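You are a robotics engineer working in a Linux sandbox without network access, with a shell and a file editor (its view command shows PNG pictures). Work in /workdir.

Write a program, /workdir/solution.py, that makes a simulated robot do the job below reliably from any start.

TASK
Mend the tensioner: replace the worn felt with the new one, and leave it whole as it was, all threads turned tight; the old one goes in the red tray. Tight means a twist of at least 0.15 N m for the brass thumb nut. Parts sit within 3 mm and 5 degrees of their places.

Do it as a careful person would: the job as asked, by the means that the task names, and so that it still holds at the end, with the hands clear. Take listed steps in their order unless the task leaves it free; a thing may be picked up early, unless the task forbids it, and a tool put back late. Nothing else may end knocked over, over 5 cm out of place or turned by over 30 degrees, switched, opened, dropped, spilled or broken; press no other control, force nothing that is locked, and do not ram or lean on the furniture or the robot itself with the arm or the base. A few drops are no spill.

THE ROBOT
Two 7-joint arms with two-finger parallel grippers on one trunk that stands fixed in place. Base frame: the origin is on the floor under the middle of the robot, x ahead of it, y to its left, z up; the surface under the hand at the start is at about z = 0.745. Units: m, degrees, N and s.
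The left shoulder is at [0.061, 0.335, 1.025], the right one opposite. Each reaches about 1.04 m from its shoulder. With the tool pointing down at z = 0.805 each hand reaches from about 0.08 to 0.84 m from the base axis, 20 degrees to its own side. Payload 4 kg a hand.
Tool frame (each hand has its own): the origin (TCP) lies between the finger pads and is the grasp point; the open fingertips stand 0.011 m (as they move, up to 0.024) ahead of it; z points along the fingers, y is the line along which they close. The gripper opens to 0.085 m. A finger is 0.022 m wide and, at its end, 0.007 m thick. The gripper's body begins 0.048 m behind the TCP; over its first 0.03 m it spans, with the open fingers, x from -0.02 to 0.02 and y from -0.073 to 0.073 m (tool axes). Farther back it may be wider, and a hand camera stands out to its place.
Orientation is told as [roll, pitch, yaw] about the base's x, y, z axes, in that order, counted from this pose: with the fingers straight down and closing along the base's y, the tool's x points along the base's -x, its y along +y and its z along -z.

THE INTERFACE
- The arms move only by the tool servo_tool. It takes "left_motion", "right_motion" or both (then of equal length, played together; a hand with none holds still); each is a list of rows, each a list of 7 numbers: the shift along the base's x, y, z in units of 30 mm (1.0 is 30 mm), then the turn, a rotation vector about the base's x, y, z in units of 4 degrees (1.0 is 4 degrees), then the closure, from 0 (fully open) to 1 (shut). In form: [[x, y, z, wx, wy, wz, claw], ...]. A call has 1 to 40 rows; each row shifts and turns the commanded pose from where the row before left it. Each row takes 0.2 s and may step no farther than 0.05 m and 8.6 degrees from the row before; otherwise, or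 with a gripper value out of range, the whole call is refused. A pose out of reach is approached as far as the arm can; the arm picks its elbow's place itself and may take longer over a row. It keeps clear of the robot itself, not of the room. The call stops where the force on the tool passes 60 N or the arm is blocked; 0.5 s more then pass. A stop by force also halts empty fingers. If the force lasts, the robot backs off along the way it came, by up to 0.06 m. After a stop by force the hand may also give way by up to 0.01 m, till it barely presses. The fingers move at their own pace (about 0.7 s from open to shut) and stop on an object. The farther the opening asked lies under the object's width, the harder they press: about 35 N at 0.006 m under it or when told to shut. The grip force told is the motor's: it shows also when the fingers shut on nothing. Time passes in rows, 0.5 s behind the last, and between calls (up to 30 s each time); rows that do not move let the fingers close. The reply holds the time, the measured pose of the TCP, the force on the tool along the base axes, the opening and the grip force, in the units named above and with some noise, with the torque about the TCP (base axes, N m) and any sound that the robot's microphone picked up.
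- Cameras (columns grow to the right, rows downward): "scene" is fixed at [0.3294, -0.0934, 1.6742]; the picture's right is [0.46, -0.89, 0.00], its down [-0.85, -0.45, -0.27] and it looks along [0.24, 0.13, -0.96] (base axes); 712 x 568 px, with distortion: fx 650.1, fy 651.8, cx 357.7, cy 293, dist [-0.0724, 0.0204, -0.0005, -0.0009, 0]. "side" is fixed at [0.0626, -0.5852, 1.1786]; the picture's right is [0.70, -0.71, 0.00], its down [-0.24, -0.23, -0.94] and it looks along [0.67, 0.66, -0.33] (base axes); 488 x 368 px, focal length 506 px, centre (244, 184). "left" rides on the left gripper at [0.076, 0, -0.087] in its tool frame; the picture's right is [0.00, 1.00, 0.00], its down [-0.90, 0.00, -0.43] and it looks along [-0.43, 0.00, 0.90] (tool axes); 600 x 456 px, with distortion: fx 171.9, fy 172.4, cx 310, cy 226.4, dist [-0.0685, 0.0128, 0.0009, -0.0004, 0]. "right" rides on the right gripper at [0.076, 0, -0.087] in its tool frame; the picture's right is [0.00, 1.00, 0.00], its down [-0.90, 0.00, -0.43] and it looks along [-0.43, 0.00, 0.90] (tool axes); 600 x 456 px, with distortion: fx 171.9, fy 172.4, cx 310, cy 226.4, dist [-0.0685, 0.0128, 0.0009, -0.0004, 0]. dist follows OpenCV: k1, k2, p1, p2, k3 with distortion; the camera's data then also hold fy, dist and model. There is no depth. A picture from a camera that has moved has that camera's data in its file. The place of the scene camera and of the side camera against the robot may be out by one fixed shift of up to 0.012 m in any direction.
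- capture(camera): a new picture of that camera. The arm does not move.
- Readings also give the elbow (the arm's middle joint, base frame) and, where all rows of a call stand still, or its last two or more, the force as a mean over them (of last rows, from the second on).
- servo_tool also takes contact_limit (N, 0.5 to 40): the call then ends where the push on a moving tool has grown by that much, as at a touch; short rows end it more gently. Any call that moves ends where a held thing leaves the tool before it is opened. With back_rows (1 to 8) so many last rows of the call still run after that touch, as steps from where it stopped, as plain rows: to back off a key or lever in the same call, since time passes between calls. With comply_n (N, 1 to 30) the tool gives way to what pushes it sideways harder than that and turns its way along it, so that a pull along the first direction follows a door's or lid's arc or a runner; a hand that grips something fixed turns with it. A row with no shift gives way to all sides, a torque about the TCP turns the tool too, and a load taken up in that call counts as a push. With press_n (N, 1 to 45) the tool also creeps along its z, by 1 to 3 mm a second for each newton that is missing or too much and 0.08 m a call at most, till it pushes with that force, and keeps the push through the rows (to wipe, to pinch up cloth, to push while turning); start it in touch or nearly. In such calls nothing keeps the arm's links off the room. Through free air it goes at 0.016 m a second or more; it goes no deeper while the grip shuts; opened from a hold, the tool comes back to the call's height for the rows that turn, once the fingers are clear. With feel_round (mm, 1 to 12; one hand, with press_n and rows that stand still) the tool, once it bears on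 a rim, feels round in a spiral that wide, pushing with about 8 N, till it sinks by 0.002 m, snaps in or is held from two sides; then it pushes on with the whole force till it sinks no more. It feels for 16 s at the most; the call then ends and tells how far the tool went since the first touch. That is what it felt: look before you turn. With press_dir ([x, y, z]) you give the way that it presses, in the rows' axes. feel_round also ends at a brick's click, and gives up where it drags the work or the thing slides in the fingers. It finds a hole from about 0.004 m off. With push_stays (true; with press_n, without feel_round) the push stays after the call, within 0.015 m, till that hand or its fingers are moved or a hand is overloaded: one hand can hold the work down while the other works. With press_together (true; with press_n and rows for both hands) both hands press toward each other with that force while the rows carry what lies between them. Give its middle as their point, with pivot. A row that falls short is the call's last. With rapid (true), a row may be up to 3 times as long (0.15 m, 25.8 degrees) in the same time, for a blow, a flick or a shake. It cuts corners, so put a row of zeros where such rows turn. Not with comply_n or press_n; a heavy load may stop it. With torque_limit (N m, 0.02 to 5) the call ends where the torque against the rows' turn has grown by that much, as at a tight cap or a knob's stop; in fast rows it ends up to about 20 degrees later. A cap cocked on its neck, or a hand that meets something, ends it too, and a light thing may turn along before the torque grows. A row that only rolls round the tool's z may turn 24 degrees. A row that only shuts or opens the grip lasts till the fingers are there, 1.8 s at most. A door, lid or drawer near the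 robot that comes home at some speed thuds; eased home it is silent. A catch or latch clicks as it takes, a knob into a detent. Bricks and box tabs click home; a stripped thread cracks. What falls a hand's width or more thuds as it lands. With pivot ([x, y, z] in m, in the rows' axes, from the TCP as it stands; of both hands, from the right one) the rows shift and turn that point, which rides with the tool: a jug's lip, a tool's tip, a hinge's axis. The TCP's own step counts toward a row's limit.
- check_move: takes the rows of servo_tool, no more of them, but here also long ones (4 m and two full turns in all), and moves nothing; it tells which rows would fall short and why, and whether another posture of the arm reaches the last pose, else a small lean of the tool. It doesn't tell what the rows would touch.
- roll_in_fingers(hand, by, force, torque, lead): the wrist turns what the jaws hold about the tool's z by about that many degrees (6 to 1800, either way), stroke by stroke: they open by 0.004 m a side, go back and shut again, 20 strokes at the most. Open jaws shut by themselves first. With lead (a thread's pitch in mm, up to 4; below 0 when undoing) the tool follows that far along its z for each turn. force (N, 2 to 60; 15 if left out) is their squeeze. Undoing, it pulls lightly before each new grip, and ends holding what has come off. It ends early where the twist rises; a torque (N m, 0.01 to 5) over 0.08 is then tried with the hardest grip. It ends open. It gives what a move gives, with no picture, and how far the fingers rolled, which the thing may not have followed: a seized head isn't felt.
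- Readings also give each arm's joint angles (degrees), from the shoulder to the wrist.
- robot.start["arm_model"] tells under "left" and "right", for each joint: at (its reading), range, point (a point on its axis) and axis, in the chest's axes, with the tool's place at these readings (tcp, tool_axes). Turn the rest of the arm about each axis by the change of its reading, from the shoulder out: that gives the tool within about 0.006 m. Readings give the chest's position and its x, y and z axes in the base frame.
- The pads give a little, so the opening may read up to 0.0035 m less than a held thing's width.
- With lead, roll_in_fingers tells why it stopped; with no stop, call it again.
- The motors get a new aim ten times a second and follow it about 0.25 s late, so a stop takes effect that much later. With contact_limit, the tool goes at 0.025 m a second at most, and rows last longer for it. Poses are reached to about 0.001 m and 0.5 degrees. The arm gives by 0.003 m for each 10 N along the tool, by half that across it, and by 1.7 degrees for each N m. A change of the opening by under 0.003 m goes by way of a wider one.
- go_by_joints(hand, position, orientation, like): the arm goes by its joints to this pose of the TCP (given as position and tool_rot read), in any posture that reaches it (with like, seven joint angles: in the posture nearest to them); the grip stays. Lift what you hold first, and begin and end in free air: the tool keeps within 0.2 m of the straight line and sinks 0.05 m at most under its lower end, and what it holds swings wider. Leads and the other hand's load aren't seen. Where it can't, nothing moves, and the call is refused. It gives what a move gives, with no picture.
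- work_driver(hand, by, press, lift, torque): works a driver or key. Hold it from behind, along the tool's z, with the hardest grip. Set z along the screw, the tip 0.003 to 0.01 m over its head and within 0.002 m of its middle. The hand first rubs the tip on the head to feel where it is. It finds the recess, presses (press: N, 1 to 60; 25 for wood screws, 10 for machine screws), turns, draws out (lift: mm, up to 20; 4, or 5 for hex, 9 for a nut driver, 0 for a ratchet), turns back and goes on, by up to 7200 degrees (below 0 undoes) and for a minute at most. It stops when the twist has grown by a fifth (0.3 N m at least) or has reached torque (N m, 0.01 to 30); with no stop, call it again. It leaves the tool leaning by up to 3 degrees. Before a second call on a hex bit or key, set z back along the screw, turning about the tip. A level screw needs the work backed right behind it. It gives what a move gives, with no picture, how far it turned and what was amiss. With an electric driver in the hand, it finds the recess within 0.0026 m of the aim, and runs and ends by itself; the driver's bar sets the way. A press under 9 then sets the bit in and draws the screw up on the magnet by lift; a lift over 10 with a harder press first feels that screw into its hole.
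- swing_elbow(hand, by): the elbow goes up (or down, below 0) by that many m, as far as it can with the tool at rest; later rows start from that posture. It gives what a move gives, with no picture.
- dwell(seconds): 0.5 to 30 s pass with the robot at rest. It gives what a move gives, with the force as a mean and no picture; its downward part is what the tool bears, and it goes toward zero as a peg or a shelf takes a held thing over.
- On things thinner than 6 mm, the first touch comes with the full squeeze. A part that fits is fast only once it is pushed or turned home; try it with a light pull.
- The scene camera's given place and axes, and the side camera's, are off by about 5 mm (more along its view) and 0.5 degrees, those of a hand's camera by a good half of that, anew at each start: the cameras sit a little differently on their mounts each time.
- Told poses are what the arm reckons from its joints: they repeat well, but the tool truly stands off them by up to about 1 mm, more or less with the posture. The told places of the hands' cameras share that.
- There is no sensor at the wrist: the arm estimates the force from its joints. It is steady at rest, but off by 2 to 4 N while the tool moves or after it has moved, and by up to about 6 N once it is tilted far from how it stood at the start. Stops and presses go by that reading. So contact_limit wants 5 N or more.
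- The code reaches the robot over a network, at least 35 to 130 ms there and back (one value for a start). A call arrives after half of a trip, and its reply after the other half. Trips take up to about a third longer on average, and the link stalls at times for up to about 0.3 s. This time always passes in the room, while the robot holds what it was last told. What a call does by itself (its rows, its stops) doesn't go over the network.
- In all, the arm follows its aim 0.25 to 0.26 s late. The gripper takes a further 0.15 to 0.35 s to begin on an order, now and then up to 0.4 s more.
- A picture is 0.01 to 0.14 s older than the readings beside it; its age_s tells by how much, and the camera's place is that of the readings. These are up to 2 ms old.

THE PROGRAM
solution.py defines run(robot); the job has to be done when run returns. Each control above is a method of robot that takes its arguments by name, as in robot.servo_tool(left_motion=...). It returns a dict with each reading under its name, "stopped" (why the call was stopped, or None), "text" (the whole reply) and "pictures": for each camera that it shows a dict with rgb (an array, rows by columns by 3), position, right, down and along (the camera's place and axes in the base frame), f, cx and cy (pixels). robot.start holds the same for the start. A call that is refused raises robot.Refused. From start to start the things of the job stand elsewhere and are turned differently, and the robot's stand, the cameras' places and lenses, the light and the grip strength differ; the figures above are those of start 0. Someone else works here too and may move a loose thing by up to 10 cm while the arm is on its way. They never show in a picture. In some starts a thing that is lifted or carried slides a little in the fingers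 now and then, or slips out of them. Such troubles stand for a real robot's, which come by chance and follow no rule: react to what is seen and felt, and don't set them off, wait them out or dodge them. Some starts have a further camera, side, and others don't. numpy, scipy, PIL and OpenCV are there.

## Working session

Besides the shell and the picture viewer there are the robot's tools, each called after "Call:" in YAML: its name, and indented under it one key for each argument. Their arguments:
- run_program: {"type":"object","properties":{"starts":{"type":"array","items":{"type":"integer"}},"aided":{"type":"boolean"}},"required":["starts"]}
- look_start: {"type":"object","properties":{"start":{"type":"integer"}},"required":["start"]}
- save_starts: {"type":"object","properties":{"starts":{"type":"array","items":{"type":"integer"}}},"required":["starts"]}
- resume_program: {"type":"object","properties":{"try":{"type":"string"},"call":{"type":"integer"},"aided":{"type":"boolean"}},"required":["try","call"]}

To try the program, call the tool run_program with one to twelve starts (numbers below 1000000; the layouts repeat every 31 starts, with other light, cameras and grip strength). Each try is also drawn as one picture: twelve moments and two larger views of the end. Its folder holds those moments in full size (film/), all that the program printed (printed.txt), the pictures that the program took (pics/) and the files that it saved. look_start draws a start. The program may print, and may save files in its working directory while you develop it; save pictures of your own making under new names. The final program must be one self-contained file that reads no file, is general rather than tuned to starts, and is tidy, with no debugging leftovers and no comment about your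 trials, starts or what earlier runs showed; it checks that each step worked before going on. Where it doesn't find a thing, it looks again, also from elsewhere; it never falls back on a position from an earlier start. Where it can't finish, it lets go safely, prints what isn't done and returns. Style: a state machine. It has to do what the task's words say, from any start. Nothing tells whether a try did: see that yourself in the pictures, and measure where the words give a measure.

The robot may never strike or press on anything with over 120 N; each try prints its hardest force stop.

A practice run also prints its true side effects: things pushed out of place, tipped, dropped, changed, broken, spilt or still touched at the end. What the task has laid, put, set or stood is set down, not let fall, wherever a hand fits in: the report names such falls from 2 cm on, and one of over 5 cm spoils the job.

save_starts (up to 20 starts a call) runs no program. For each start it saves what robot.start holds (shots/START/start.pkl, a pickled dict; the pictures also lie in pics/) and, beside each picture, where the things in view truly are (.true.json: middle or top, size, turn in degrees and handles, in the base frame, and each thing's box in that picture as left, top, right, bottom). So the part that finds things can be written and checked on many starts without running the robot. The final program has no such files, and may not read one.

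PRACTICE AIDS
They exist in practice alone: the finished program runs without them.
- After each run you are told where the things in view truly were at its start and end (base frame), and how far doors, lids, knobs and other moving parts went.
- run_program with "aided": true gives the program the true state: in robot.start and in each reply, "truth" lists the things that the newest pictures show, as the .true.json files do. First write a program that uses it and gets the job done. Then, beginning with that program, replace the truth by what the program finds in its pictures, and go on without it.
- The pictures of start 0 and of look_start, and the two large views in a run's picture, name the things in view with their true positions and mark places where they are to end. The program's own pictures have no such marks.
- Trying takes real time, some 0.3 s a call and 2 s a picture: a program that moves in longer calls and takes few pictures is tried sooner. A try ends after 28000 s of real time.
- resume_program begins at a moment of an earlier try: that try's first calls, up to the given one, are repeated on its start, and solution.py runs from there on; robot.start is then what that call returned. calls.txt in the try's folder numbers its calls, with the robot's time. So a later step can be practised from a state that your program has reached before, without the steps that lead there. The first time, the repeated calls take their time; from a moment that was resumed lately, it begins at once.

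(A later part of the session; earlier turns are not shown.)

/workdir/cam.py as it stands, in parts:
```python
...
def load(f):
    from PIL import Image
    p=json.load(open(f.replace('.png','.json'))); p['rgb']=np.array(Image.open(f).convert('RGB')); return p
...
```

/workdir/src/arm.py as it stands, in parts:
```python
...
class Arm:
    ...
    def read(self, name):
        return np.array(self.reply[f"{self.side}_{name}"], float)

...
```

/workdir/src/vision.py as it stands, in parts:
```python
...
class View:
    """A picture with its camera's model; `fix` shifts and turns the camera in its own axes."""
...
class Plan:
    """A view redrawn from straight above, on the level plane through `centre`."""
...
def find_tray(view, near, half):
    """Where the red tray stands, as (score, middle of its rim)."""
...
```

```bash
cd /workdir && sed -n '76,400p' runs/014_start1/log.txt | cut -c1-215
```

```text
65 159.9 servo 7  p [0.7201, 0.0607, 0.8104] r [-0.1, -0.3, -167.6] F [0.8, 0.1, -1.2] g 0.0391 0.0 el 0.2 q7 -38.5 
66 161.9 servo 2  p [0.7207, 0.0601, 0.8104] r [-0.2, 0.0, -167.5] F [3.2, 0.5, -1.7] g 0.0288 31.0 el 0.2 q7 -38.6 
67 164.4 servo 5  p [0.7198, 0.0605, 0.8107] r [-0.2, 0.1, -47.3] F [0.5, 4.8, 0.4] g 0.0288 31.1 el 0.13 q7 -143.8  nut [0.72, 0.06, 0.792] t0 y28
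68 167.7 servo 7  p [0.7205, 0.0599, 0.8111] r [-0.1, 0.2, -167.6] F [0.5, 0.9, -0.1] g 0.0391 0.0 el 0.2 q7 -39.0 
69 169.8 servo 2  p [0.7204, 0.0601, 0.8114] r [-0.1, 0.3, -167.5] F [0.2, 0.5, 3.2] g 0.0288 30.6 el 0.2 q7 -39.1 
70 172.3 servo 5  p [0.7196, 0.0602, 0.8115] r [0.0, -0.1, -47.7] F [0.9, 1.3, 0.9] g 0.0288 31.3 el 0.12 q7 -143.1  nut [0.72, 0.06, 0.792] t0 y148
71 173.3 servo 2  p [0.7197, 0.0602, 0.8116] r [0.0, -0.1, -47.8] F [2.1, 1.0, -6.2] g 0.0288 31.0 el 0.12 q7 -143.1  nut [0.72, 0.06, 0.792] t0 y147
72 174.9 servo 1  p [0.7196, 0.0602, 0.8115] r [0.0, -0.1, -47.8] F [-0.3, 1.6, 1.6] g 0.0288 30.5 el 0.13 q7 -143.1 
  -> nut_lifts 0.0 point [0.7196, 0.0602, 0.7862]
73 178.3 servo 7  p [0.7202, 0.0602, 0.8102] r [0.0, -0.2, -167.7] F [1.7, -0.3, 1.7] g 0.0391 0.0 el 0.2 q7 -38.5 
74 181.3 servo 2  p [0.72, 0.06, 0.8103] r [0.0, 0.1, -167.7] F [1.4, 0.2, 0.5] g 0.0288 31.7 el 0.21 q7 -38.8 
75 184.5 servo 5  p [0.7199, 0.0601, 0.8107] r [-0.1, 0.0, -47.5] F [0.1, 0.4, -3.8] g 0.0288 31.3 el 0.12 q7 -143.6  nut [0.72, 0.06, 0.792] t0 y-92
76 185.5 servo 2  p [0.7199, 0.0602, 0.8108] r [-0.1, 0.1, -47.5] F [1.7, -0.5, -9.0] g 0.0288 31.6 el 0.12 q7 -143.7 
77 186.3 servo 1  p [0.7199, 0.0602, 0.8107] r [-0.1, 0.0, -47.5] F [-0.6, 0.1, -6.1] g 0.0288 31.2 el 0.12 q7 -143.6 
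  -> nut_lifts 0.0 point [0.7199, 0.0602, 0.7854]
78 190.1 servo 7  p [0.7203, 0.0599, 0.8124] r [-0.1, 0.2, -167.6] F [0.9, -1.8, -0.5] g 0.0391 0.1 el 0.21 q7 -39.1 
79 192.2 servo 2  p [0.7204, 0.0599, 0.8127] r [-0.1, 0.3, -167.5] F [3.8, -1.0, 1.3] g 0.0288 31.4 el 0.21 q7 -39.3 
80 194.7 servo 5  p [0.7191, 0.06, 0.813] r [-0.1, -0.1, -47.8] F [0.5, 0.8, -0.2] g 0.0288 31.6 el 0.12 q7 -143.3  nut [0.72, 0.059, 0.792] t0 y27
81 195.7 servo 2  p [0.7199, 0.0598, 0.8164] r [-0.1, 0.0, -47.8] F [-0.2, 0.2, -1.0] g 0.0288 31.1 el 0.13 q7 -143.5  nut [0.72, 0.059, 0.796] t0 y27
82 197.2 servo 1  p [0.7196, 0.06, 0.8126] r [-0.1, 0.0, -47.8] F [1.6, 0.5, 2.9] g 0.0288 31.5 el 0.12 q7 -143.3  nut [0.72, 0.059, 0.792] t0 y27
  -> nut_lifts 1.0 point [0.7196, 0.06, 0.7873]
PRINT done: undo the thumb nut
== park thumb nut
83 CAP left
  -> free_spot [0.633, 0.06, 0.7448] point [0.7201, 0.06, 0.7858]
84 198.5 servo 3  p [0.719, 0.0598, 0.8244] r [-0.1, 0.0, -47.8] F [0.8, 0.8, -1.5] g 0.0288 31.2 el 0.13 q7 -143.9  nut [0.719, 0.059, 0.804] t0 y27
85 200.3 servo 6  p [0.6317, 0.0601, 0.8074] r [0.0, 0.2, -50.8] F [1.6, 2.4, 0.0] g 0.0288 31.6 el 0.06 q7 -128.6  nut [0.632, 0.06, 0.787] t0 y24
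86 202.0 servo 5 {'contact_limit': 6} p [0.6321, 0.0603, 0.7876] r [0.0, 0.2, -50.8] F [1.4, 0.5, -0.6] g 0.0288 31.2 el 0.06 q7 -128.1  nut [0.632, 0.06, 0.767] t0 y24
87 204.3 servo 9 {'contact_limit': 6} p [0.6326, 0.06, 0.7719] r [0.0, 0.3, -50.8] F [0.2, 0.7, 1.1] g 0.0288 31.0 el 0.06 q7 -127.9 ["stopped in row 9 (left hand): the force on the tool changed by as much as was as
88 205.6 servo 4 {'contact_limit': 6} p [0.6326, 0.06, 0.7719] r [0.0, 0.3, -50.8] F [0.9, 0.4, 0.0] g 0.0288 31.5 el 0.06 q7 -127.9 ["stopped in row 3 (left hand): the force on the tool changed by as much as was as
89 206.8 servo 1  p [0.6326, 0.06, 0.7719] r [0.0, 0.2, -50.8] F [1.3, 0.2, -0.6] g 0.0413 0.1 el 0.06 q7 -127.9  nut [0.633, 0.06, 0.751] t0 y24
90 208.4 servo 5  p [0.6325, 0.06, 0.8337] r [0.0, 0.2, -50.8] F [0.1, -1.5, -0.9] g 0.0413 0.0 el 0.07 q7 -129.9 
PRINT done: take the thumb nut off
== grip pressure disc
91 209.9 servo 4  p [0.7206, 0.06, 0.8366] r [0.0, 0.0, -47.7] F [0.4, 0.3, -0.3] g 0.0331 0.1 el 0.14 q7 -145.5 
92 212.5 servo 10 {'contact_limit': 6} p [0.7205, 0.0602, 0.7944] r [0.0, 0.0, -47.7] F [1.4, 0.5, 0.4] g 0.0331 0.1 el 0.13 q7 -143.4 
93 214.4 servo 1  p [0.7204, 0.0602, 0.7943] r [0.0, 0.0, -47.7] F [2.1, -0.4, 0.7] g 0.0199 31.7 el 0.13 q7 -143.3  disc [0.72, 0.06, 0.773] t0
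== park pressure disc
94 CAP left
  -> free_spot [0.63, 0.135, 0.7448] point [0.7201, 0.06, 0.7648]
95 216.3 servo 6  p [0.7207, 0.0602, 0.8272] r [0.0, 0.0, -47.7] F [1.3, -0.1, -1.2] g 0.0199 31.9 el 0.13 q7 -144.9  disc [0.721, 0.06, 0.806] t0
96 218.3 servo 7  p [0.6298, 0.1352, 0.8099] r [-0.1, -0.1, -44.3] F [2.3, 1.4, -0.3] g 0.0199 31.9 el 0.08 q7 -124.7  disc [0.63, 0.135, 0.788] t0
97 220.0 servo 5 {'contact_limit': 6} p [0.6304, 0.135, 0.7899] r [-0.1, -0.1, -44.4] F [1.0, 1.5, -0.3] g 0.0199 32.2 el 0.08 q7 -124.1  disc [0.63, 0.135, 0.768] t0
98 222.4 servo 9 {'contact_limit': 6} p [0.6311, 0.1348, 0.7739] r [-0.1, -0.1, -44.3] F [-0.4, 2.1, 0.3] g 0.0199 32.0 el 0.08 q7 -123.8 ["stopped in row 9 (left hand): the force on the tool changed by as much as w
99 223.5 servo 3 {'contact_limit': 6} p [0.6312, 0.1348, 0.7739] r [-0.1, -0.1, -44.4] F [-0.1, 2.1, -0.6] g 0.0199 31.6 el 0.08 q7 -123.8 ["stopped in row 3 (left hand): the force on the tool changed by as much as 
100 224.7 servo 1  p [0.6312, 0.1347, 0.7739] r [-0.1, -0.1, -44.4] F [-0.5, 2.5, -1.8] g 0.0319 0.1 el 0.08 q7 -123.8  disc [0.631, 0.134, 0.753] t0
101 226.3 servo 5  p [0.6311, 0.1349, 0.8366] r [-0.1, -0.2, -44.3] F [2.2, -0.5, -2.0] g 0.0319 0.0 el 0.09 q7 -126.2 
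PRINT done: take the pressure disc off
== grip worn felt
102 228.1 servo 5  p [0.7201, 0.0595, 0.8315] r [0.0, 0.0, -47.7] F [-0.1, 1.9, 1.1] g 0.0468 0.0 el 0.13 q7 -144.9 
103 230.9 servo 11 {'contact_limit': 6} p [0.7199, 0.0599, 0.7826] r [0.0, 0.1, -47.7] F [1.9, -0.6, 0.7] g 0.0468 0.1 el 0.12 q7 -143.1 
104 232.8 servo 1  p [0.72, 0.0599, 0.7831] r [0.0, 0.1, -47.7] F [1.5, 0.6, -0.8] g 0.0331 31.3 el 0.12 q7 -143.1  worn [0.72, 0.06, 0.763] t2
== discard worn felt
105 234.6 servo 6  p [0.7198, 0.0597, 0.8223] r [0.0, 0.0, -47.7] F [0.3, -1.0, -0.1] g 0.0331 31.1 el 0.13 q7 -144.7  worn [0.72, 0.06, 0.802] t2
106 238.0 servo 14  p [0.6537, -0.1721, 0.808] r [0.0, -15.2, -65.4] F [1.5, 1.3, 0.6] g 0.0331 31.3 el 0.04 q7 -137.4  worn [0.656, -0.177, 0.788] t16
107 CAP left
108 239.1 servo 2  p [0.6664, -0.1588, 0.8084] r [0.1, -15.2, -64.5] F [0.8, 0.7, 0.5] g 0.0331 31.5 el 0.04 q7 -137.3  worn [0.669, -0.164, 0.789] t16
109 242.2 servo 12 {'contact_limit': 6} p [0.6669, -0.1596, 0.7753] r [0.1, -15.2, -64.5] F [0.6, -0.5, 0.4] g 0.0331 30.8 el 0.04 q7 -136.3 ["stopped in row 12 (left hand): the force on the tool changed by as much 
110 243.4 servo 3 {'contact_limit': 6} p [0.6672, -0.1599, 0.7752] r [0.1, -15.2, -64.5] F [0.5, 3.6, 0.5] g 0.0331 30.3 el 0.04 q7 -136.5 ["stopped in row 3 (left hand): the force on the tool changed by as much as 
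111 244.6 servo 1  p [0.6673, -0.1597, 0.7751] r [0.1, -15.2, -64.5] F [1.6, 2.8, -0.4] g 0.0413 0.0 el 0.04 q7 -136.5  worn [0.67, -0.165, 0.752] t0
112 246.2 servo 5  p [0.6676, -0.1602, 0.83] r [0.1, -15.2, -64.5] F [-0.5, 1.8, -0.3] g 0.0413 0.1 el 0.05 q7 -139.3 
== check_tray worn felt
113 CAP left
PRINT done: put the worn felt in the tray
== find new felt
114 250.2 servo 16  p [0.6957, 0.2826, 0.8287] r [-0.1, -0.1, -30.1] F [0.0, -0.5, -1.5] g 0.0473 0.1 el 0.18 q7 -129.3 
115 CAP left
  -> sightings [[0.702, 0.292, 0.7628], [0.711, 0.288, 0.7448]] point [0.6957, 0.2825, 0.8071]
116 251.6 servo 2  p [0.7024, 0.2915, 0.8281] r [-0.1, -0.2, -28.8] F [1.0, -0.3, -1.0] g 0.0473 0.1 el 0.19 q7 -130.5 
117 CAP left
  -> sightings [[0.7023, 0.2923, 0.7628], [0.7103, 0.2893, 0.7448]] point [0.7024, 0.2914, 0.8065]
== grip new felt
118 252.8 servo 2  p [0.7024, 0.2914, 0.8282] r [-0.1, -0.2, -28.8] F [0.9, -0.6, -0.9] g 0.0473 0.0 el 0.19 q7 -130.5 
119 255.4 servo 10 {'contact_limit': 6} p [0.7023, 0.292, 0.7844] r [-0.1, -0.2, -28.8] F [1.0, 1.1, 0.8] g 0.0473 0.0 el 0.18 q7 -129.3 
120 257.4 servo 1  p [0.7022, 0.292, 0.7844] r [-0.1, -0.2, -28.8] F [1.7, 1.4, 0.9] g 0.0329 30.7 el 0.18 q7 -129.3  new [0.702, 0.292, 0.766] t1
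121 CAP left
  -> held_centre [0.7027, 0.2923, 0.7628] point [0.7022, 0.2919, 0.7628]
== fit new felt
122 258.9 servo 4  p [0.7025, 0.2917, 0.8027] r [-0.1, -0.2, -28.8] F [2.1, -0.3, -1.4] g 0.0329 31.1 el 0.19 q7 -130.0  new [0.702, 0.291, 0.785] t1
123 262.1 servo 13  p [0.7187, 0.0601, 0.82] r [0.3, -0.5, -47.8] F [1.0, 0.2, 1.9] g 0.0329 30.6 el 0.12 q7 -143.1  new [0.719, 0.06, 0.802] t1
124 CAP left
  -> held_centre [0.7189, 0.0601, 0.7984] point [0.7194, 0.0602, 0.7984]
125 263.3 servo 2  p [0.7202, 0.0603, 0.8191] r [0.3, -0.4, -47.8] F [0.1, -0.5, 0.2] g 0.0329 31.3 el 0.13 q7 -143.5  new [0.72, 0.06, 0.801] t1
126 266.9 servo 16 {'contact_limit': 6} p [0.7203, 0.0609, 0.782] r [0.3, -0.4, -47.8] F [0.2, 0.1, 1.3] g 0.0329 31.1 el 0.12 q7 -142.3 ["stopped in row 15 (left hand): the force on the tool changed by as much as w
127 268.1 servo 3 {'contact_limit': 6} p [0.72, 0.0608, 0.7818] r [0.3, -0.4, -47.8] F [0.8, -0.3, 1.6] g 0.0329 30.7 el 0.12 q7 -142.3 ["stopped in row 3 (left hand): the force on the tool changed by as much as was
128 269.9 servo 1  p [0.72, 0.0608, 0.7819] r [0.3, -0.4, -47.8] F [0.7, -1.3, 1.4] g 0.0461 0.0 el 0.12 q7 -142.3  new [0.72, 0.06, 0.762] t0
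129 271.3 servo 4  p [0.7207, 0.0606, 0.8286] r [0.3, -0.4, -47.8] F [0.3, 1.0, -0.9] g 0.0461 0.0 el 0.13 q7 -144.4 
PRINT done: fit the new felt
== find pressure disc
130 272.9 servo 5  p [0.6296, 0.1352, 0.8365] r [0.3, 0.0, -44.5] F [1.2, 0.9, -1.7] g 0.0329 0.0 el 0.1 q7 -127.5 
131 CAP left
  -> sightings [[0.63, 0.135, 0.7448]] point [0.6297, 0.1353, 0.8067]
== grip pressure disc
132 274.2 servo 2  p [0.6307, 0.134, 0.8364] r [0.2, 0.1, -44.5] F [1.3, 1.7, -0.8] g 0.0329 0.1 el 0.1 q7 -127.8 
133 277.6 servo 14 {'contact_limit': 6} p [0.6313, 0.1345, 0.7735] r [0.2, 0.0, -44.5] F [0.3, -0.5, 1.2] g 0.0329 0.0 el 0.09 q7 -126.0 
134 279.6 servo 1  p [0.6312, 0.1345, 0.7734] r [0.2, 0.0, -44.5] F [1.2, -0.7, 0.5] g 0.0199 31.6 el 0.09 q7 -126.0  disc [0.631, 0.135, 0.753] t0
135 CAP left
  -> held_centre [0.6311, 0.1348, 0.7448] point [0.6313, 0.1346, 0.7436]
== fit pressure disc
136 281.5 servo 6  p [0.6313, 0.1345, 0.8093] r [0.2, 0.1, -44.5] F [-0.3, 2.0, -0.1] g 0.0199 32.1 el 0.1 q7 -127.2  disc [0.631, 0.135, 0.788] t0
137 283.5 servo 7  p [0.7196, 0.059, 0.8263] r [0.0, 0.0, -47.7] F [-0.2, 1.8, -0.3] g 0.0199 32.4 el 0.14 q7 -145.4  disc [0.719, 0.059, 0.805] t0
138 CAP left
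  -> held_centre [0.7194, 0.0597, 0.7977] point [0.7195, 0.0592, 0.7977]
139 284.7 servo 2  p [0.7205, 0.0597, 0.8259] r [0.0, 0.1, -47.7] F [0.2, 0.6, 0.0] g 0.0199 31.9 el 0.14 q7 -145.6  disc [0.72, 0.06, 0.805] t0
140 288.3 servo 14 {'contact_limit': 6} p [0.7203, 0.0592, 0.7935] r [0.0, 0.1, -47.7] F [1.5, 0.2, 1.0] g 0.0199 32.0 el 0.13 q7 -144.4 ["stopped in row 14 (left hand): the force on the tool changed by as much as w
141 289.5 servo 3 {'contact_limit': 6} p [0.7202, 0.0592, 0.7934] r [0.1, 0.1, -47.7] F [0.0, 1.3, 5.9] g 0.0199 31.8 el 0.13 q7 -144.3  disc [0.72, 0.059, 0.772] t0
142 291.2 servo 1  p [0.7202, 0.0593, 0.7934] r [0.0, 0.1, -47.7] F [0.9, 0.0, 0.5] g 0.0319 0.0 el 0.13 q7 -144.4 
143 292.6 servo 4  p [0.7203, 0.059, 0.8337] r [0.0, 0.1, -47.7] F [0.7, -0.9, 0.5] g 0.0319 0.0 el 0.14 q7 -146.1 
PRINT done: fit the pressure disc
== find thumb nut
144 294.2 servo 4  p [0.6323, 0.0597, 0.8312] r [0.2, 0.1, -50.4] F [1.3, 1.6, -1.0] g 0.0427 0.1 el 0.08 q7 -132.6  nut [0.644, -0.006, 0.751] t0 y24
145 CAP left
  -> sightings [] point [0.6323, 0.0598, 0.8059]
146 CAP scene
  -> sightings [[0.634, -0.016, 0.7448], [0.824, 0.006, 0.7448]] point [0.6323, 0.0598, 0.8059]
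147 296.2 servo 4  p [0.6341, -0.016, 0.8307] r [0.2, -0.1, -56.5] F [2.0, -0.7, -1.7] g 0.0427 0.0 el 0.06 q7 -137.2 
148 CAP left
  -> sightings [[0.643, -0.005, 0.7448]] point [0.6342, -0.016, 0.8054]
149 297.4 servo 2  p [0.6431, -0.0046, 0.8317] r [0.2, -0.2, -55.2] F [2.4, -0.8, -0.9] g 0.0427 0.1 el 0.07 q7 -137.6 
150 CAP left
  -> sightings [[0.6426, -0.0056, 0.7448]] point [0.6432, -0.0046, 0.8064]
== grip thumb nut
151 298.6 servo 2  p [0.6431, -0.0047, 0.8317] r [0.2, -0.2, -55.2] F [3.0, -1.0, -0.9] g 0.0427 0.2 el 0.07 q7 -137.6 
152 302.0 servo 14 {'contact_limit': 6} p [0.6428, -0.0044, 0.7695] r [0.2, -0.2, -55.2] F [0.2, 0.1, 0.4] g 0.0427 0.2 el 0.06 q7 -136.2 
153 303.9 servo 1  p [0.6428, -0.0044, 0.7697] r [0.2, -0.2, -55.2] F [-0.1, 0.4, 0.3] g 0.0293 31.6 el 0.06 q7 -136.2  nut [0.644, -0.006, 0.752] t1 y24
154 CAP left
  -> held_centre [0.6442, -0.0063, 0.7448] point [0.6429, -0.0044, 0.7444]
== fit thumb nut
155 305.9 servo 6  p [0.6425, -0.0041, 0.8056] r [0.2, -0.2, -55.2] F [1.8, -0.2, -0.1] g 0.0293 31.1 el 0.06 q7 -136.5  nut [0.644, -0.006, 0.788] t1 y24
156 307.9 servo 7  p [0.7186, 0.0616, 0.8221] r [0.1, 0.2, -47.6] F [2.0, -1.0, 0.2] g 0.0293 30.8 el 0.13 q7 -144.9  nut [0.72, 0.06, 0.804] t1 y32
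157 CAP left
  -> held_centre [0.7205, 0.0603, 0.7971] point [0.7201, 0.06, 0.7971]
158 309.0 servo 2  p [0.7185, 0.0615, 0.8224] r [0.1, 0.1, -47.6] F [2.4, -0.1, -0.2] g 0.0293 31.9 el 0.13 q7 -144.8 
159 311.1 servo 7 {'contact_limit': 6} p [0.7186, 0.0613, 0.8105] r [0.2, 0.1, -47.6] F [1.8, 0.4, 2.0] g 0.0293 30.8 el 0.13 q7 -144.4 ["stopped in row 7 (left hand): the force on the tool changed by as much as was
160 312.3 servo 3 {'contact_limit': 6} p [0.7186, 0.0613, 0.8105] r [0.2, 0.1, -47.6] F [-0.2, 0.8, 7.0] g 0.0293 30.4 el 0.13 q7 -144.4  nut [0.72, 0.06, 0.792] t0 y30
161 314.1 servo 1  p [0.7185, 0.0613, 0.8104] r [0.2, 0.1, -47.6] F [0.4, 0.1, 1.3] g 0.0415 0.1 el 0.13 q7 -144.4 
162 315.3 servo 3  p [0.7188, 0.0612, 0.8299] r [0.2, 0.1, -47.6] F [1.6, 0.3, -0.8] g 0.0415 0.1 el 0.14 q7 -145.3 
PRINT done: put the thumb nut on
== screw thumb nut
163 316.1 servo 1  p [0.7186, 0.061, 0.8295] r [0.2, 0.1, -47.6] F [1.6, 0.0, -1.2] g 0.0415 0.1 el 0.14 q7 -145.3 
164 317.1 servo 2  p [0.7198, 0.0604, 0.8286] r [0.2, 0.1, -47.6] F [0.7, 0.0, 1.1] g 0.0415 0.0 el 0.14 q7 -145.8 
165 318.7 servo 5 {'contact_limit': 6} p [0.7202, 0.0603, 0.8102] r [0.2, 0.1, -47.6] F [-0.1, 1.3, 0.6] g 0.0415 0.1 el 0.13 q7 -145.1 
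166 319.9 servo 3  p [0.72, 0.0606, 0.8107] r [0.2, 0.1, -47.6] F [-0.6, 0.7, -0.1] g 0.0401 0.1 el 0.13 q7 -145.1 
167 322.1 servo 2  p [0.7197, 0.0602, 0.8104] r [0.1, 0.2, -47.6] F [1.1, 0.0, -0.2] g 0.0293 31.5 el 0.13 q7 -145.3 
168 325.0 servo 7  p [0.72, 0.0598, 0.8102] r [0.0, 0.1, -167.6] F [1.3, 1.5, -2.3] g 0.0293 31.0 el 0.21 q7 -40.5  nut [0.72, 0.06, 0.792] t0 y-90
169 326.0 servo 2  p [0.72, 0.0598, 0.8102] r [-0.1, 0.1, -167.6] F [3.5, 0.6, -10.2] g 0.0293 31.6 el 0.21 q7 -40.6 
170 326.8 servo 1  p [0.72, 0.0599, 0.8102] r [0.0, 0.1, -167.5] F [0.9, 1.4, -2.3] g 0.0293 31.5 el 0.21 q7 -40.6 
  -> nut_lifts 0.0 point [0.72, 0.0599, 0.7849]
171 330.1 servo 7  p [0.7198, 0.0598, 0.81] r [-0.1, -0.1, -47.5] F [0.2, 0.4, 0.2] g 0.0391 0.1 el 0.13 q7 -144.6 
172 332.2 servo 2  p [0.72, 0.06, 0.8114] r [-0.1, -0.1, -47.5] F [0.1, -1.1, 0.4] g 0.0293 31.2 el 0.13 q7 -144.6 
173 334.6 servo 5 {'torque_limit': 0.25} p [0.72, 0.0598, 0.811] r [-0.1, 0.2, -167.7] F [1.4, -0.4, -2.9] g 0.0293 31.4 el 0.21 q7 -40.4  nut [0.72, 0.06, 0.792] t0 y150
174 337.9 servo 7  p [0.72, 0.0599, 0.8104] r [0.0, -0.1, -47.8] F [1.1, 1.1, 1.1] g 0.0391 0.1 el 0.13 q7 -144.3 
175 340.5 servo 2  p [0.7203, 0.0598, 0.8105] r [-0.1, -0.1, -47.6] F [2.0, -1.1, 0.6] g 0.0293 30.8 el 0.13 q7 -144.6 
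176 342.9 servo 5 {'torque_limit': 0.25} p [0.7196, 0.0599, 0.8101] r [-0.1, -0.1, -168.1] F [-1.3, 0.2, -0.2] g 0.0293 31.6 el 0.21 q7 -39.8  nut [0.72, 0.06, 0.791] t0 y29
177 346.4 servo 7  p [0.7207, 0.0603, 0.8099] r [0.0, -0.1, -47.8] F [1.0, 0.6, 0.5] g 0.0391 0.0 el 0.13 q7 -144.2 
178 348.3 servo 2  p [0.7201, 0.06, 0.8097] r [0.0, -0.1, -47.8] F [-0.8, 2.3, 0.4] g 0.0293 31.0 el 0.13 q7 -144.1 
179 350.8 servo 5 {'torque_limit': 0.25} p [0.72, 0.0599, 0.8093] r [0.0, 0.0, -167.7] F [0.8, 0.1, -1.0] g 0.0293 30.9 el 0.21 q7 -40.4  nut [0.72, 0.06, 0.791] t0 y-91
180 354.1 servo 7  p [0.7205, 0.0601, 0.8093] r [0.0, -0.1, -47.6] F [-0.4, -0.6, 0.7] g 0.0391 0.1 el 0.13 q7 -144.5 
181 356.2 servo 2  p [0.7202, 0.0599, 0.8096] r [0.0, -0.1, -47.7] F [-0.1, -0.4, -0.4] g 0.0293 31.0 el 0.13 q7 -144.5 
182 358.7 servo 5 {'torque_limit': 0.25} p [0.7199, 0.0599, 0.8093] r [0.0, 0.1, -167.7] F [0.3, -0.1, -0.9] g 0.0293 31.6 el 0.21 q7 -40.4  nut [0.72, 0.06, 0.791] t0 y149
183 361.9 servo 7  p [0.7197, 0.0596, 0.8094] r [0.1, 0.0, -47.7] F [2.7, 1.3, 0.9] g 0.0391 0.0 el 0.13 q7 -144.4 
184 363.9 servo 2  p [0.7199, 0.0602, 0.8095] r [0.0, 0.0, -47.8] F [1.6, 1.2, -0.6] g 0.0293 32.1 el 0.13 q7 -144.4 
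185 366.4 servo 5 {'torque_limit': 0.25} p [0.7202, 0.0602, 0.8091] r [0.0, 0.2, -167.8] F [-2.8, -0.5, 3.7] g 0.0293 30.8 el 0.21 q7 -40.5  nut [0.72, 0.06, 0.79] t0 y29
186 369.7 servo 7  p [0.7203, 0.0598, 0.8086] r [0.0, 0.0, -47.6] F [1.7, 1.3, -0.1] g 0.0391 0.0 el 0.13 q7 -144.6 
187 371.6 servo 2  p [0.7198, 0.0604, 0.8086] r [0.0, 0.0, -47.7] F [1.5, 0.6, -0.5] g 0.0293 31.5 el 0.13 q7 -144.2 
188 374.1 servo 5 {'torque_limit': 0.25} p [0.7206, 0.0601, 0.8082] r [0.1, 0.1, -167.7] F [1.1, 0.6, 1.9] g 0.0293 31.2 el 0.21 q7 -40.4  nut [0.72, 0.06, 0.79] t0 y-91
189 377.4 servo 7  p [0.7202, 0.0599, 0.8078] r [0.0, -0.1, -47.7] F [-1.0, 0.0, -1.6] g 0.0391 0.1 el 0.13 q7 -144.3 
190 379.7 servo 2  p [0.7204, 0.0598, 0.8089] r [0.0, -0.1, -47.6] F [-0.6, -0.6, -0.7] g 0.0293 32.0 el 0.13 q7 -144.5  nut [0.72, 0.06, 0.79] t0 y-92
191 382.2 servo 5 {'torque_limit': 0.25} p [0.7199, 0.0599, 0.8085] r [0.1, 0.0, -167.9] F [0.9, -0.8, 0.6] g 0.0293 30.9 el 0.21 q7 -40.3  nut [0.72, 0.06, 0.79] t0 y148
192 385.4 servo 7  p [0.72, 0.0608, 0.8086] r [0.0, 0.0, -47.4] F [0.8, 0.1, -0.5] g 0.0391 0.0 el 0.13 q7 -144.5 
193 387.4 servo 2  p [0.7202, 0.0595, 0.8086] r [0.0, -0.1, -47.5] F [1.1, 0.8, -0.4] g 0.0288 31.3 el 0.13 q7 -144.7 
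194 389.9 servo 5 {'torque_limit': 0.25} p [0.7196, 0.0599, 0.8083] r [0.0, 0.0, -167.8] F [-3.4, 1.6, 1.6] g 0.0288 31.4 el 0.21 q7 -40.5  nut [0.72, 0.06, 0.789] t0 y28
195 393.2 servo 7  p [0.7206, 0.06, 0.8079] r [-0.1, -0.1, -47.4] F [0.9, -1.4, -0.2] g 0.0391 0.1 el 0.13 q7 -144.7 
196 395.2 servo 2  p [0.7201, 0.0599, 0.8079] r [0.0, -0.1, -47.4] F [1.9, -0.6, -1.7] g 0.0288 31.3 el 0.13 q7 -144.6 
197 397.7 servo 5 {'torque_limit': 0.25} p [0.7198, 0.0598, 0.8076] r [0.0, 0.0, -167.6] F [0.8, 0.6, 1.0] g 0.0288 31.0 el 0.21 q7 -40.5  nut [0.72, 0.06, 0.789] t0 y-93
198 400.9 servo 7  p [0.7199, 0.0597, 0.8076] r [0.0, 0.0, -47.7] F [1.9, -0.7, -0.3] g 0.0391 0.0 el 0.13 q7 -144.4 
199 403.1 servo 2  p [0.7201, 0.0599, 0.8078] r [0.0, -0.1, -47.8] F [2.4, 0.2, -0.3] g 0.0288 31.7 el 0.13 q7 -144.3 
200 405.7 servo 5 {'torque_limit': 0.25} p [0.72, 0.0598, 0.8074] r [0.0, 0.2, -167.9] F [-0.7, -0.6, 1.0] g 0.0288 31.4 el 0.21 q7 -40.5  nut [0.72, 0.06, 0.789] t0 y147
201 409.2 servo 7  p [0.7202, 0.0602, 0.8069] r [0.1, 0.0, -47.6] F [1.7, 1.0, 0.6] g 0.0391 0.0 el 0.13 q7 -144.5 
202 411.1 servo 2  p [0.7201, 0.06, 0.8071] r [0.1, 0.0, -47.6] F [1.8, 0.3, -0.4] g 0.0288 31.4 el 0.13 q7 -144.5 
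203 413.6 servo 5 {'torque_limit': 0.25} p [0.7198, 0.06, 0.8067] r [0.0, 0.2, -167.6] F [0.6, -1.9, 0.4] g 0.0288 31.2 el 0.21 q7 -40.8  nut [0.72, 0.06, 0.788] t0 y27
204 416.8 servo 7  p [0.72, 0.0603, 0.8068] r [0.0, -0.1, -47.5] F [2.0, 0.1, -0.5] g 0.0391 0.2 el 0.13 q7 -144.4 
205 418.9 servo 2  p [0.7199, 0.0603, 0.8068] r [0.0, -0.1, -47.6] F [2.4, -0.1, 0.1] g 0.0288 31.2 el 0.13 q7 -144.3 
206 421.4 servo 5 {'torque_limit': 0.25} p [0.7201, 0.0601, 0.8064] r [-0.1, 0.1, -167.9] F [0.0, 0.1, 0.8] g 0.0288 31.2 el 0.21 q7 -40.2  nut [0.72, 0.06, 0.788] t0 y-93
207 424.6 servo 7  p [0.7202, 0.0601, 0.806] r [0.0, 0.0, -47.4] F [1.1, -1.1, 0.3] g 0.0391 0.1 el 0.13 q7 -144.6 
208 426.6 servo 2  p [0.72, 0.0601, 0.8069] r [-0.1, -0.1, -47.5] F [0.9, -2.2, 0.2] g 0.0288 31.7 el 0.13 q7 -144.6 
209 429.0 servo 5 {'torque_limit': 0.25} p [0.72, 0.06, 0.8065] r [-0.1, 0.1, -167.7] F [0.3, -0.2, -1.1] g 0.0288 32.0 el 0.21 q7 -40.6  nut [0.72, 0.06, 0.788] t0 y147
210 432.3 servo 7  p [0.7204, 0.0603, 0.8064] r [0.0, 0.0, -47.6] F [1.9, 0.1, 0.6] g 0.0391 0.1 el 0.13 q7 -144.6 
211 434.4 servo 2  p [0.7201, 0.06, 0.8065] r [0.0, 0.0, -47.6] F [2.0, 0.6, 0.1] g 0.0288 31.5 el 0.13 q7 -144.6 
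212 436.8 servo 5 {'torque_limit': 0.25} p [0.7199, 0.0599, 0.8062] r [-0.1, 0.1, -168.0] F [-0.2, -2.0, -1.3] g 0.0288 31.7 el 0.21 q7 -40.4  nut [0.72, 0.06, 0.787] t0 y27
213 440.1 servo 7  p [0.7202, 0.0597, 0.8053] r [0.0, 0.0, -47.7] F [1.7, 1.2, 1.4] g 0.0391 0.1 el 0.13 q7 -144.5 
214 442.2 servo 2  p [0.7201, 0.0598, 0.8066] r [0.0, 0.0, -47.8] F [1.1, 1.8, 0.8] g 0.0288 31.0 el 0.13 q7 -144.4 
215 444.7 servo 5 {'torque_limit': 0.25} p [0.7196, 0.0598, 0.8062] r [-0.1, 0.1, -167.6] F [-0.2, 0.0, -0.5] g 0.0288 31.6 el 0.21 q7 -40.6  nut [0.72, 0.06, 0.787] t0 y-93
216 448.0 servo 7  p [0.72, 0.0601, 0.8053] r [0.0, -0.1, -47.6] F [1.8, 1.1, 1.1] g 0.0391 0.1 el 0.13 q7 -144.4 
217 450.1 servo 2  p [0.72, 0.06, 0.8062] r [-0.2, -0.1, -47.7] F [1.0, 0.4, 0.4] g 0.0288 31.2 el 0.13 q7 -144.3 
218 452.5 servo 5 {'torque_limit': 0.25} p [0.7198, 0.0598, 0.8058] r [-0.2, 0.2, -167.9] F [2.5, 0.6, -0.7] g 0.0288 31.9 el 0.21 q7 -40.8  nut [0.72, 0.06, 0.787] t0 y147
219 455.8 servo 7  p [0.7203, 0.0599, 0.8052] r [0.0, -0.1, -47.5] F [-0.4, -1.1, -1.2] g 0.0391 0.0 el 0.13 q7 -144.4 
220 457.9 servo 2  p [0.7201, 0.0598, 0.8051] r [0.0, -0.1, -47.6] F [-0.4, -0.6, 0.5] g 0.0288 31.3 el 0.13 q7 -144.4 
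221 460.4 servo 5 {'torque_limit': 0.25} p [0.7198, 0.0598, 0.8047] r [-0.1, 0.2, -167.7] F [1.4, -0.8, -0.6] g 0.0288 31.1 el 0.21 q7 -40.8  nut [0.72, 0.06, 0.786] t0 y27
222 463.6 servo 7  p [0.7199, 0.0606, 0.8046] r [0.0, 0.0, -47.6] F [1.4, 0.7, 1.6] g 0.0391 0.0 el 0.13 q7 -144.5 
223 465.9 servo 2  p [0.7204, 0.0598, 0.8051] r [-0.1, 0.0, -47.6] F [1.4, 1.5, 1.6] g 0.0288 31.4 el 0.13 q7 -144.7 
224 467.1 servo 5 {'torque_limit': 0.25} p [0.7202, 0.0599, 0.8051] r [-0.1, 0.1, -67.6] F [0.1, 0.9, -0.8] g 0.0288 31.3 el 0.14 q7 -126.8 ['stopped in row 2 (left hand): the torque grew by the amount asked; the co
225 468.5 servo 2  p [0.7203, 0.0599, 0.8051] r [-0.1, 0.1, -67.3] F [1.2, 1.1, -1.0] g 0.0391 0.1 el 0.14 q7 -127.1 
226 481.1 roll_ 0 {'by': 90, 'force': 25, 'torque': 0.35, 'lead': 1.0} p [0.7202, 0.06, 0.8051] r [0.0, 0.1, -75.9] F [0.1, 0.9, 0.0] g 0.0444 0.2 el 0.15 q7 -118.7 ['fingers rolled: 1.0', 'strokes: 2', 'stopped: th
== check_stack thumb nut
227 482.3 servo 3  p [0.72, 0.0603, 0.8303] r [-0.1, 0.1, -75.9] F [0.2, -0.1, -2.0] g 0.0391 0.1 el 0.15 q7 -119.6 
228 483.8 servo 1  p [0.7199, 0.06, 0.8306] r [-0.1, 0.1, -76.0] F [-0.2, 0.0, -2.8] g 0.0151 0.1 el 0.15 q7 -119.6 
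229 484.8 servo 2  p [0.7196, 0.06, 0.8254] r [-0.1, 0.1, -75.9] F [0.1, 0.7, 0.7] g 0.0151 0.1 el 0.15 q7 -119.4 
230 487.1 servo 9 {'contact_limit': 6} p [0.7201, 0.0594, 0.8166] r [-0.1, 0.1, -76.0] F [0.0, -0.3, 1.8] g 0.0151 0.1 el 0.15 q7 -119.4 ["stopped in row 9 (left hand): the force on the tool changed by as much as wa
231 488.6 servo 4 {'contact_limit': 6} p [0.7204, 0.0595, 0.8166] r [-0.1, 0.1, -75.9] F [-0.4, 0.8, -0.8] g 0.0151 0.2 el 0.15 q7 -119.4 ["stopped in row 4 (left hand): the force on the tool changed by as much as w
232 489.8 servo 3  p [0.7204, 0.0595, 0.827] r [-0.1, 0.1, -76.0] F [-0.3, -2.6, -0.3] g 0.0151 0.1 el 0.15 q7 -119.7 
  -> touch_nut 0.7924 point [0.7203, 0.0595, 0.8028]
PRINT done: turn the thumb nut tight
== withdraw 
233 492.0 servo 8  p [0.6204, 0.0603, 0.9392] r [0.0, 0.1, -75.9] F [2.8, -0.9, -0.2] g 0.0151 0.0 el 0.13 q7 -115.8 
```

```bash
cd /workdir && cat mont.py cam.py && ls runs/014_start1/pics | grep png | tr '\n' ' ' && python3 mont.py v/m.png 2 - 1.2 runs/014_start0/pics/134_left.png runs/014_start0/pics/135_scene.png runs/014_start1/pics/134_left.png runs/014_start1/pics/14*_left.png
```

```text
import sys
from PIL import Image, ImageDraw
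def mont(files,out,cols=3,crop=None,scale=1):
    ims=[]
    for f in files:
        im=Image.open(f).convert('RGB')
        if crop: im=im.crop(crop)
        im=im.resize((int(im.width*scale),int(im.height*scale)),Image.LANCZOS)
        ImageDraw.Draw(im).text((3,3),f.split('/')[-1],fill=(255,255,0))
        ims.append(im)
    w=max(i.width for i in ims);h=max(i.height for i in ims)
    W=Image.new('RGB',(w*cols,h*((len(ims)+cols-1)//cols)))
    for k,i in enumerate(ims): W.paste(i,((k%cols)*w,(k//cols)*h))
    W.save(out)
if __name__=='__main__':
    out,cols,crop,scale=sys.argv[1:5]
    mont(sys.argv[5:],out,int(cols),None if crop=='-' else tuple(map(int,crop.split(','))),float(scale))
import numpy as np, cv2, json, pickle
def K(p): return np.array([[p['f'],0,p['cx']],[0,p.get('fy',p['f']),p['cy']],[0,0,1.]])
def D(p): return np.array(p.get('dist',[0]*5),float)
def R(p): return np.array([p['right'],p['down'],p['along']],float)
def proj(p,P):
    Q=(np.array(P,float).reshape(-1,3)-np.array(p['position']))@R(p).T
    return cv2.projectPoints(Q,np.zeros(3),np.zeros(3),K(p),D(p))[0].reshape(-1,2)
def back(p,uv,z):
    n=cv2.undistortPointsIter(np.array(uv,float).reshape(-1,1,2),K(p),D(p),None,None,(3,50,1e-9)).reshape(-1,2)
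    d=np.c_[n,np.ones(len(n))]@R(p); o=np.array(p['position'])
    return o+d*((z-o[2])/d[:,2:3])
def load(f):
    from PIL import Image
    p=json.load(open(f.replace('.png','.json'))); p['rgb']=np.array(Image.open(f).convert('RGB')); return p
def ortho(p,c,half,res,z):
    g=np.arange(-half,half+1e-9,res); X,Y=np.meshgrid(c[0]-g,c[1]-g,indexing='ij')
    uv=proj(p,np.c_[X.ravel(),Y.ravel(),np.full(X.size,z)]).astype(np.float32).reshape(*X.shape,2)
    return cv2.remap(p['rgb'],uv[...,0],uv[...,1],cv2.INTER_CUBIC)
000_left.png 000_right.png 000_scene.png 000_side.png 005_left.png 008_left.png 011_left.png 013_left.png 107_left.png 119_left.png 134_left.png 141_left.png 143_left.png 145_left.png 150_left.png 153_left.png 161_left.png 165_left.png 168_left.png 176_left.png 177_scene.png 179_left.png 181_left.png 185_left.png 188_left.png 
```

View /workdir/v/m.png

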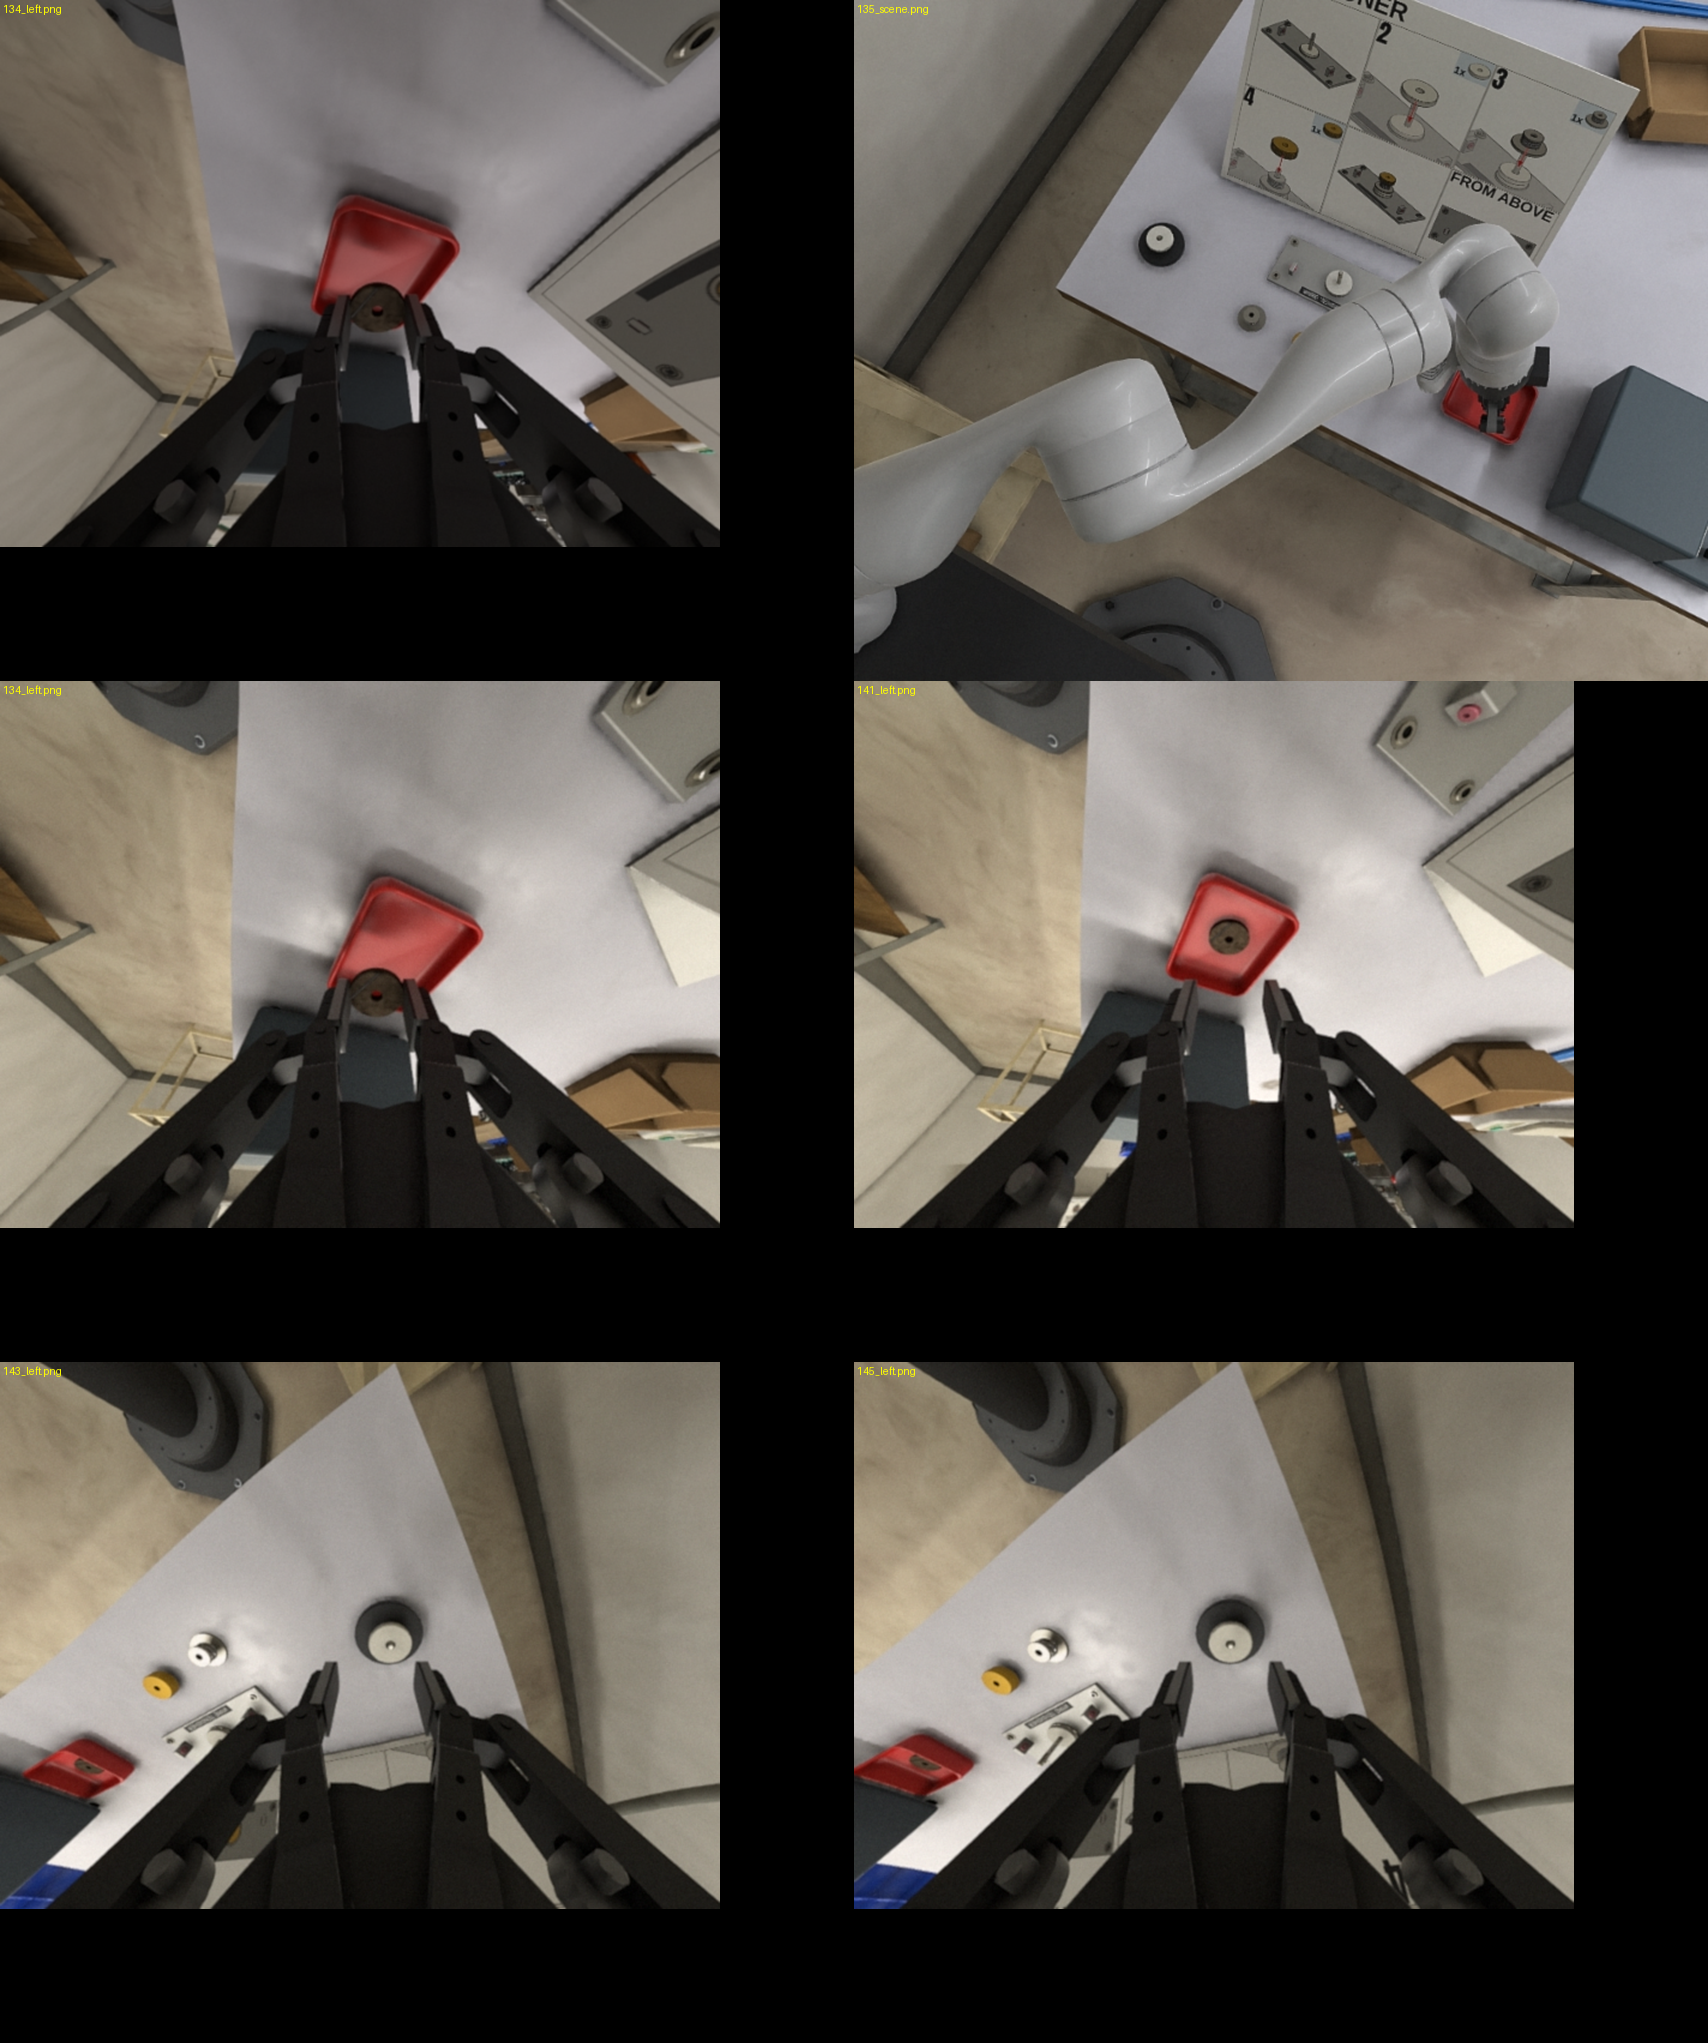

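```bash
cd /workdir && cat > caps.py <<'E'
import pickle,glob,numpy as np,importlib.util,sys
from cam import load
def sol():
    src=''.join(open('/workdir/src/%s.py'%n).read()+'\n\n' for n in ('head','vision','arm','job'))
    m=type(sys)('S'); sys.modules['S']=m; exec(compile(src,'S','exec'),m.__dict__); return m
def caps(run):
    try: c=pickle.load(open(run+'/caps.pkl','rb'))
    except FileNotFoundError: return []
    f=[x for x in sorted(glob.glob(run+'/pics/*.png'),key=lambda x:int(x.split('/')[-1].split('_')[0])) if '/000_' not in x]
    for a,b in zip(c,f): a['file']=b; a['T']={t['name']:t for t in a['truth'] or []}
    return [a for a in c if 'file' in a]
E
python3 - <<'E'
from caps import *
S=sol()
import inspect
src=open('src/vision.py').read()
for r in sorted(glob.glob('runs/014_*')):
    for c in caps(r)[:22]:
        if c['state'] in('discard','check_tray'):
            v=S.View(load(c['file']),c['fix'] if c['cam']!='scene' else np.zeros(6))
            old=S.Plan.peaks
            S.Plan.peaks=lambda s,sc,l,sp=0.02: old(s,sc,0.1,sp)
            t=np.array(c['T']['red tray']['centre'])
            print(c['file'],c['state'],[(round(float(s),2),((p-t)[:2]*1000).round()) for s,p in S.find_tray(v,t,0.2)])
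            S.Plan.peaks=old
E
python3 mont.py v/m.png 2 - 1.2 runs/014_start1/pics/176_left.png runs/014_start1/pics/179_left.png
```

```text
runs/014_start0/pics/134_left.png discard [(0.41, array([0., 6.]))]
runs/014_start0/pics/135_scene.png discard [(0.35, array([-6.,  0.]))]
runs/014_start0/pics/153_left.png discard [(0.4, array([0., 9.]))]
runs/014_start0/pics/154_scene.png discard [(0.35, array([-6.,  0.]))]
runs/014_start0/pics/172_left.png discard [(0.39, array([0., 6.]))]
runs/014_start0/pics/173_scene.png discard [(0.34, array([-6.,  0.]))]
runs/014_start1/pics/134_left.png discard [(0.51, array([-3.,  6.]))]
runs/014_start1/pics/141_left.png check_tray [(0.52, array([0., 3.]))]
runs/014_start14/pics/134_left.png discard [(0.55, array([-3.,  3.]))]
runs/014_start14/pics/141_left.png check_tray [(0.74, array([-3.,  0.]))]
runs/014_start6/pics/128_right.png discard [(0.67, array([0., 0.]))]
runs/014_start6/pics/133_right.png check_tray [(0.81, array([0., 0.]))]
```

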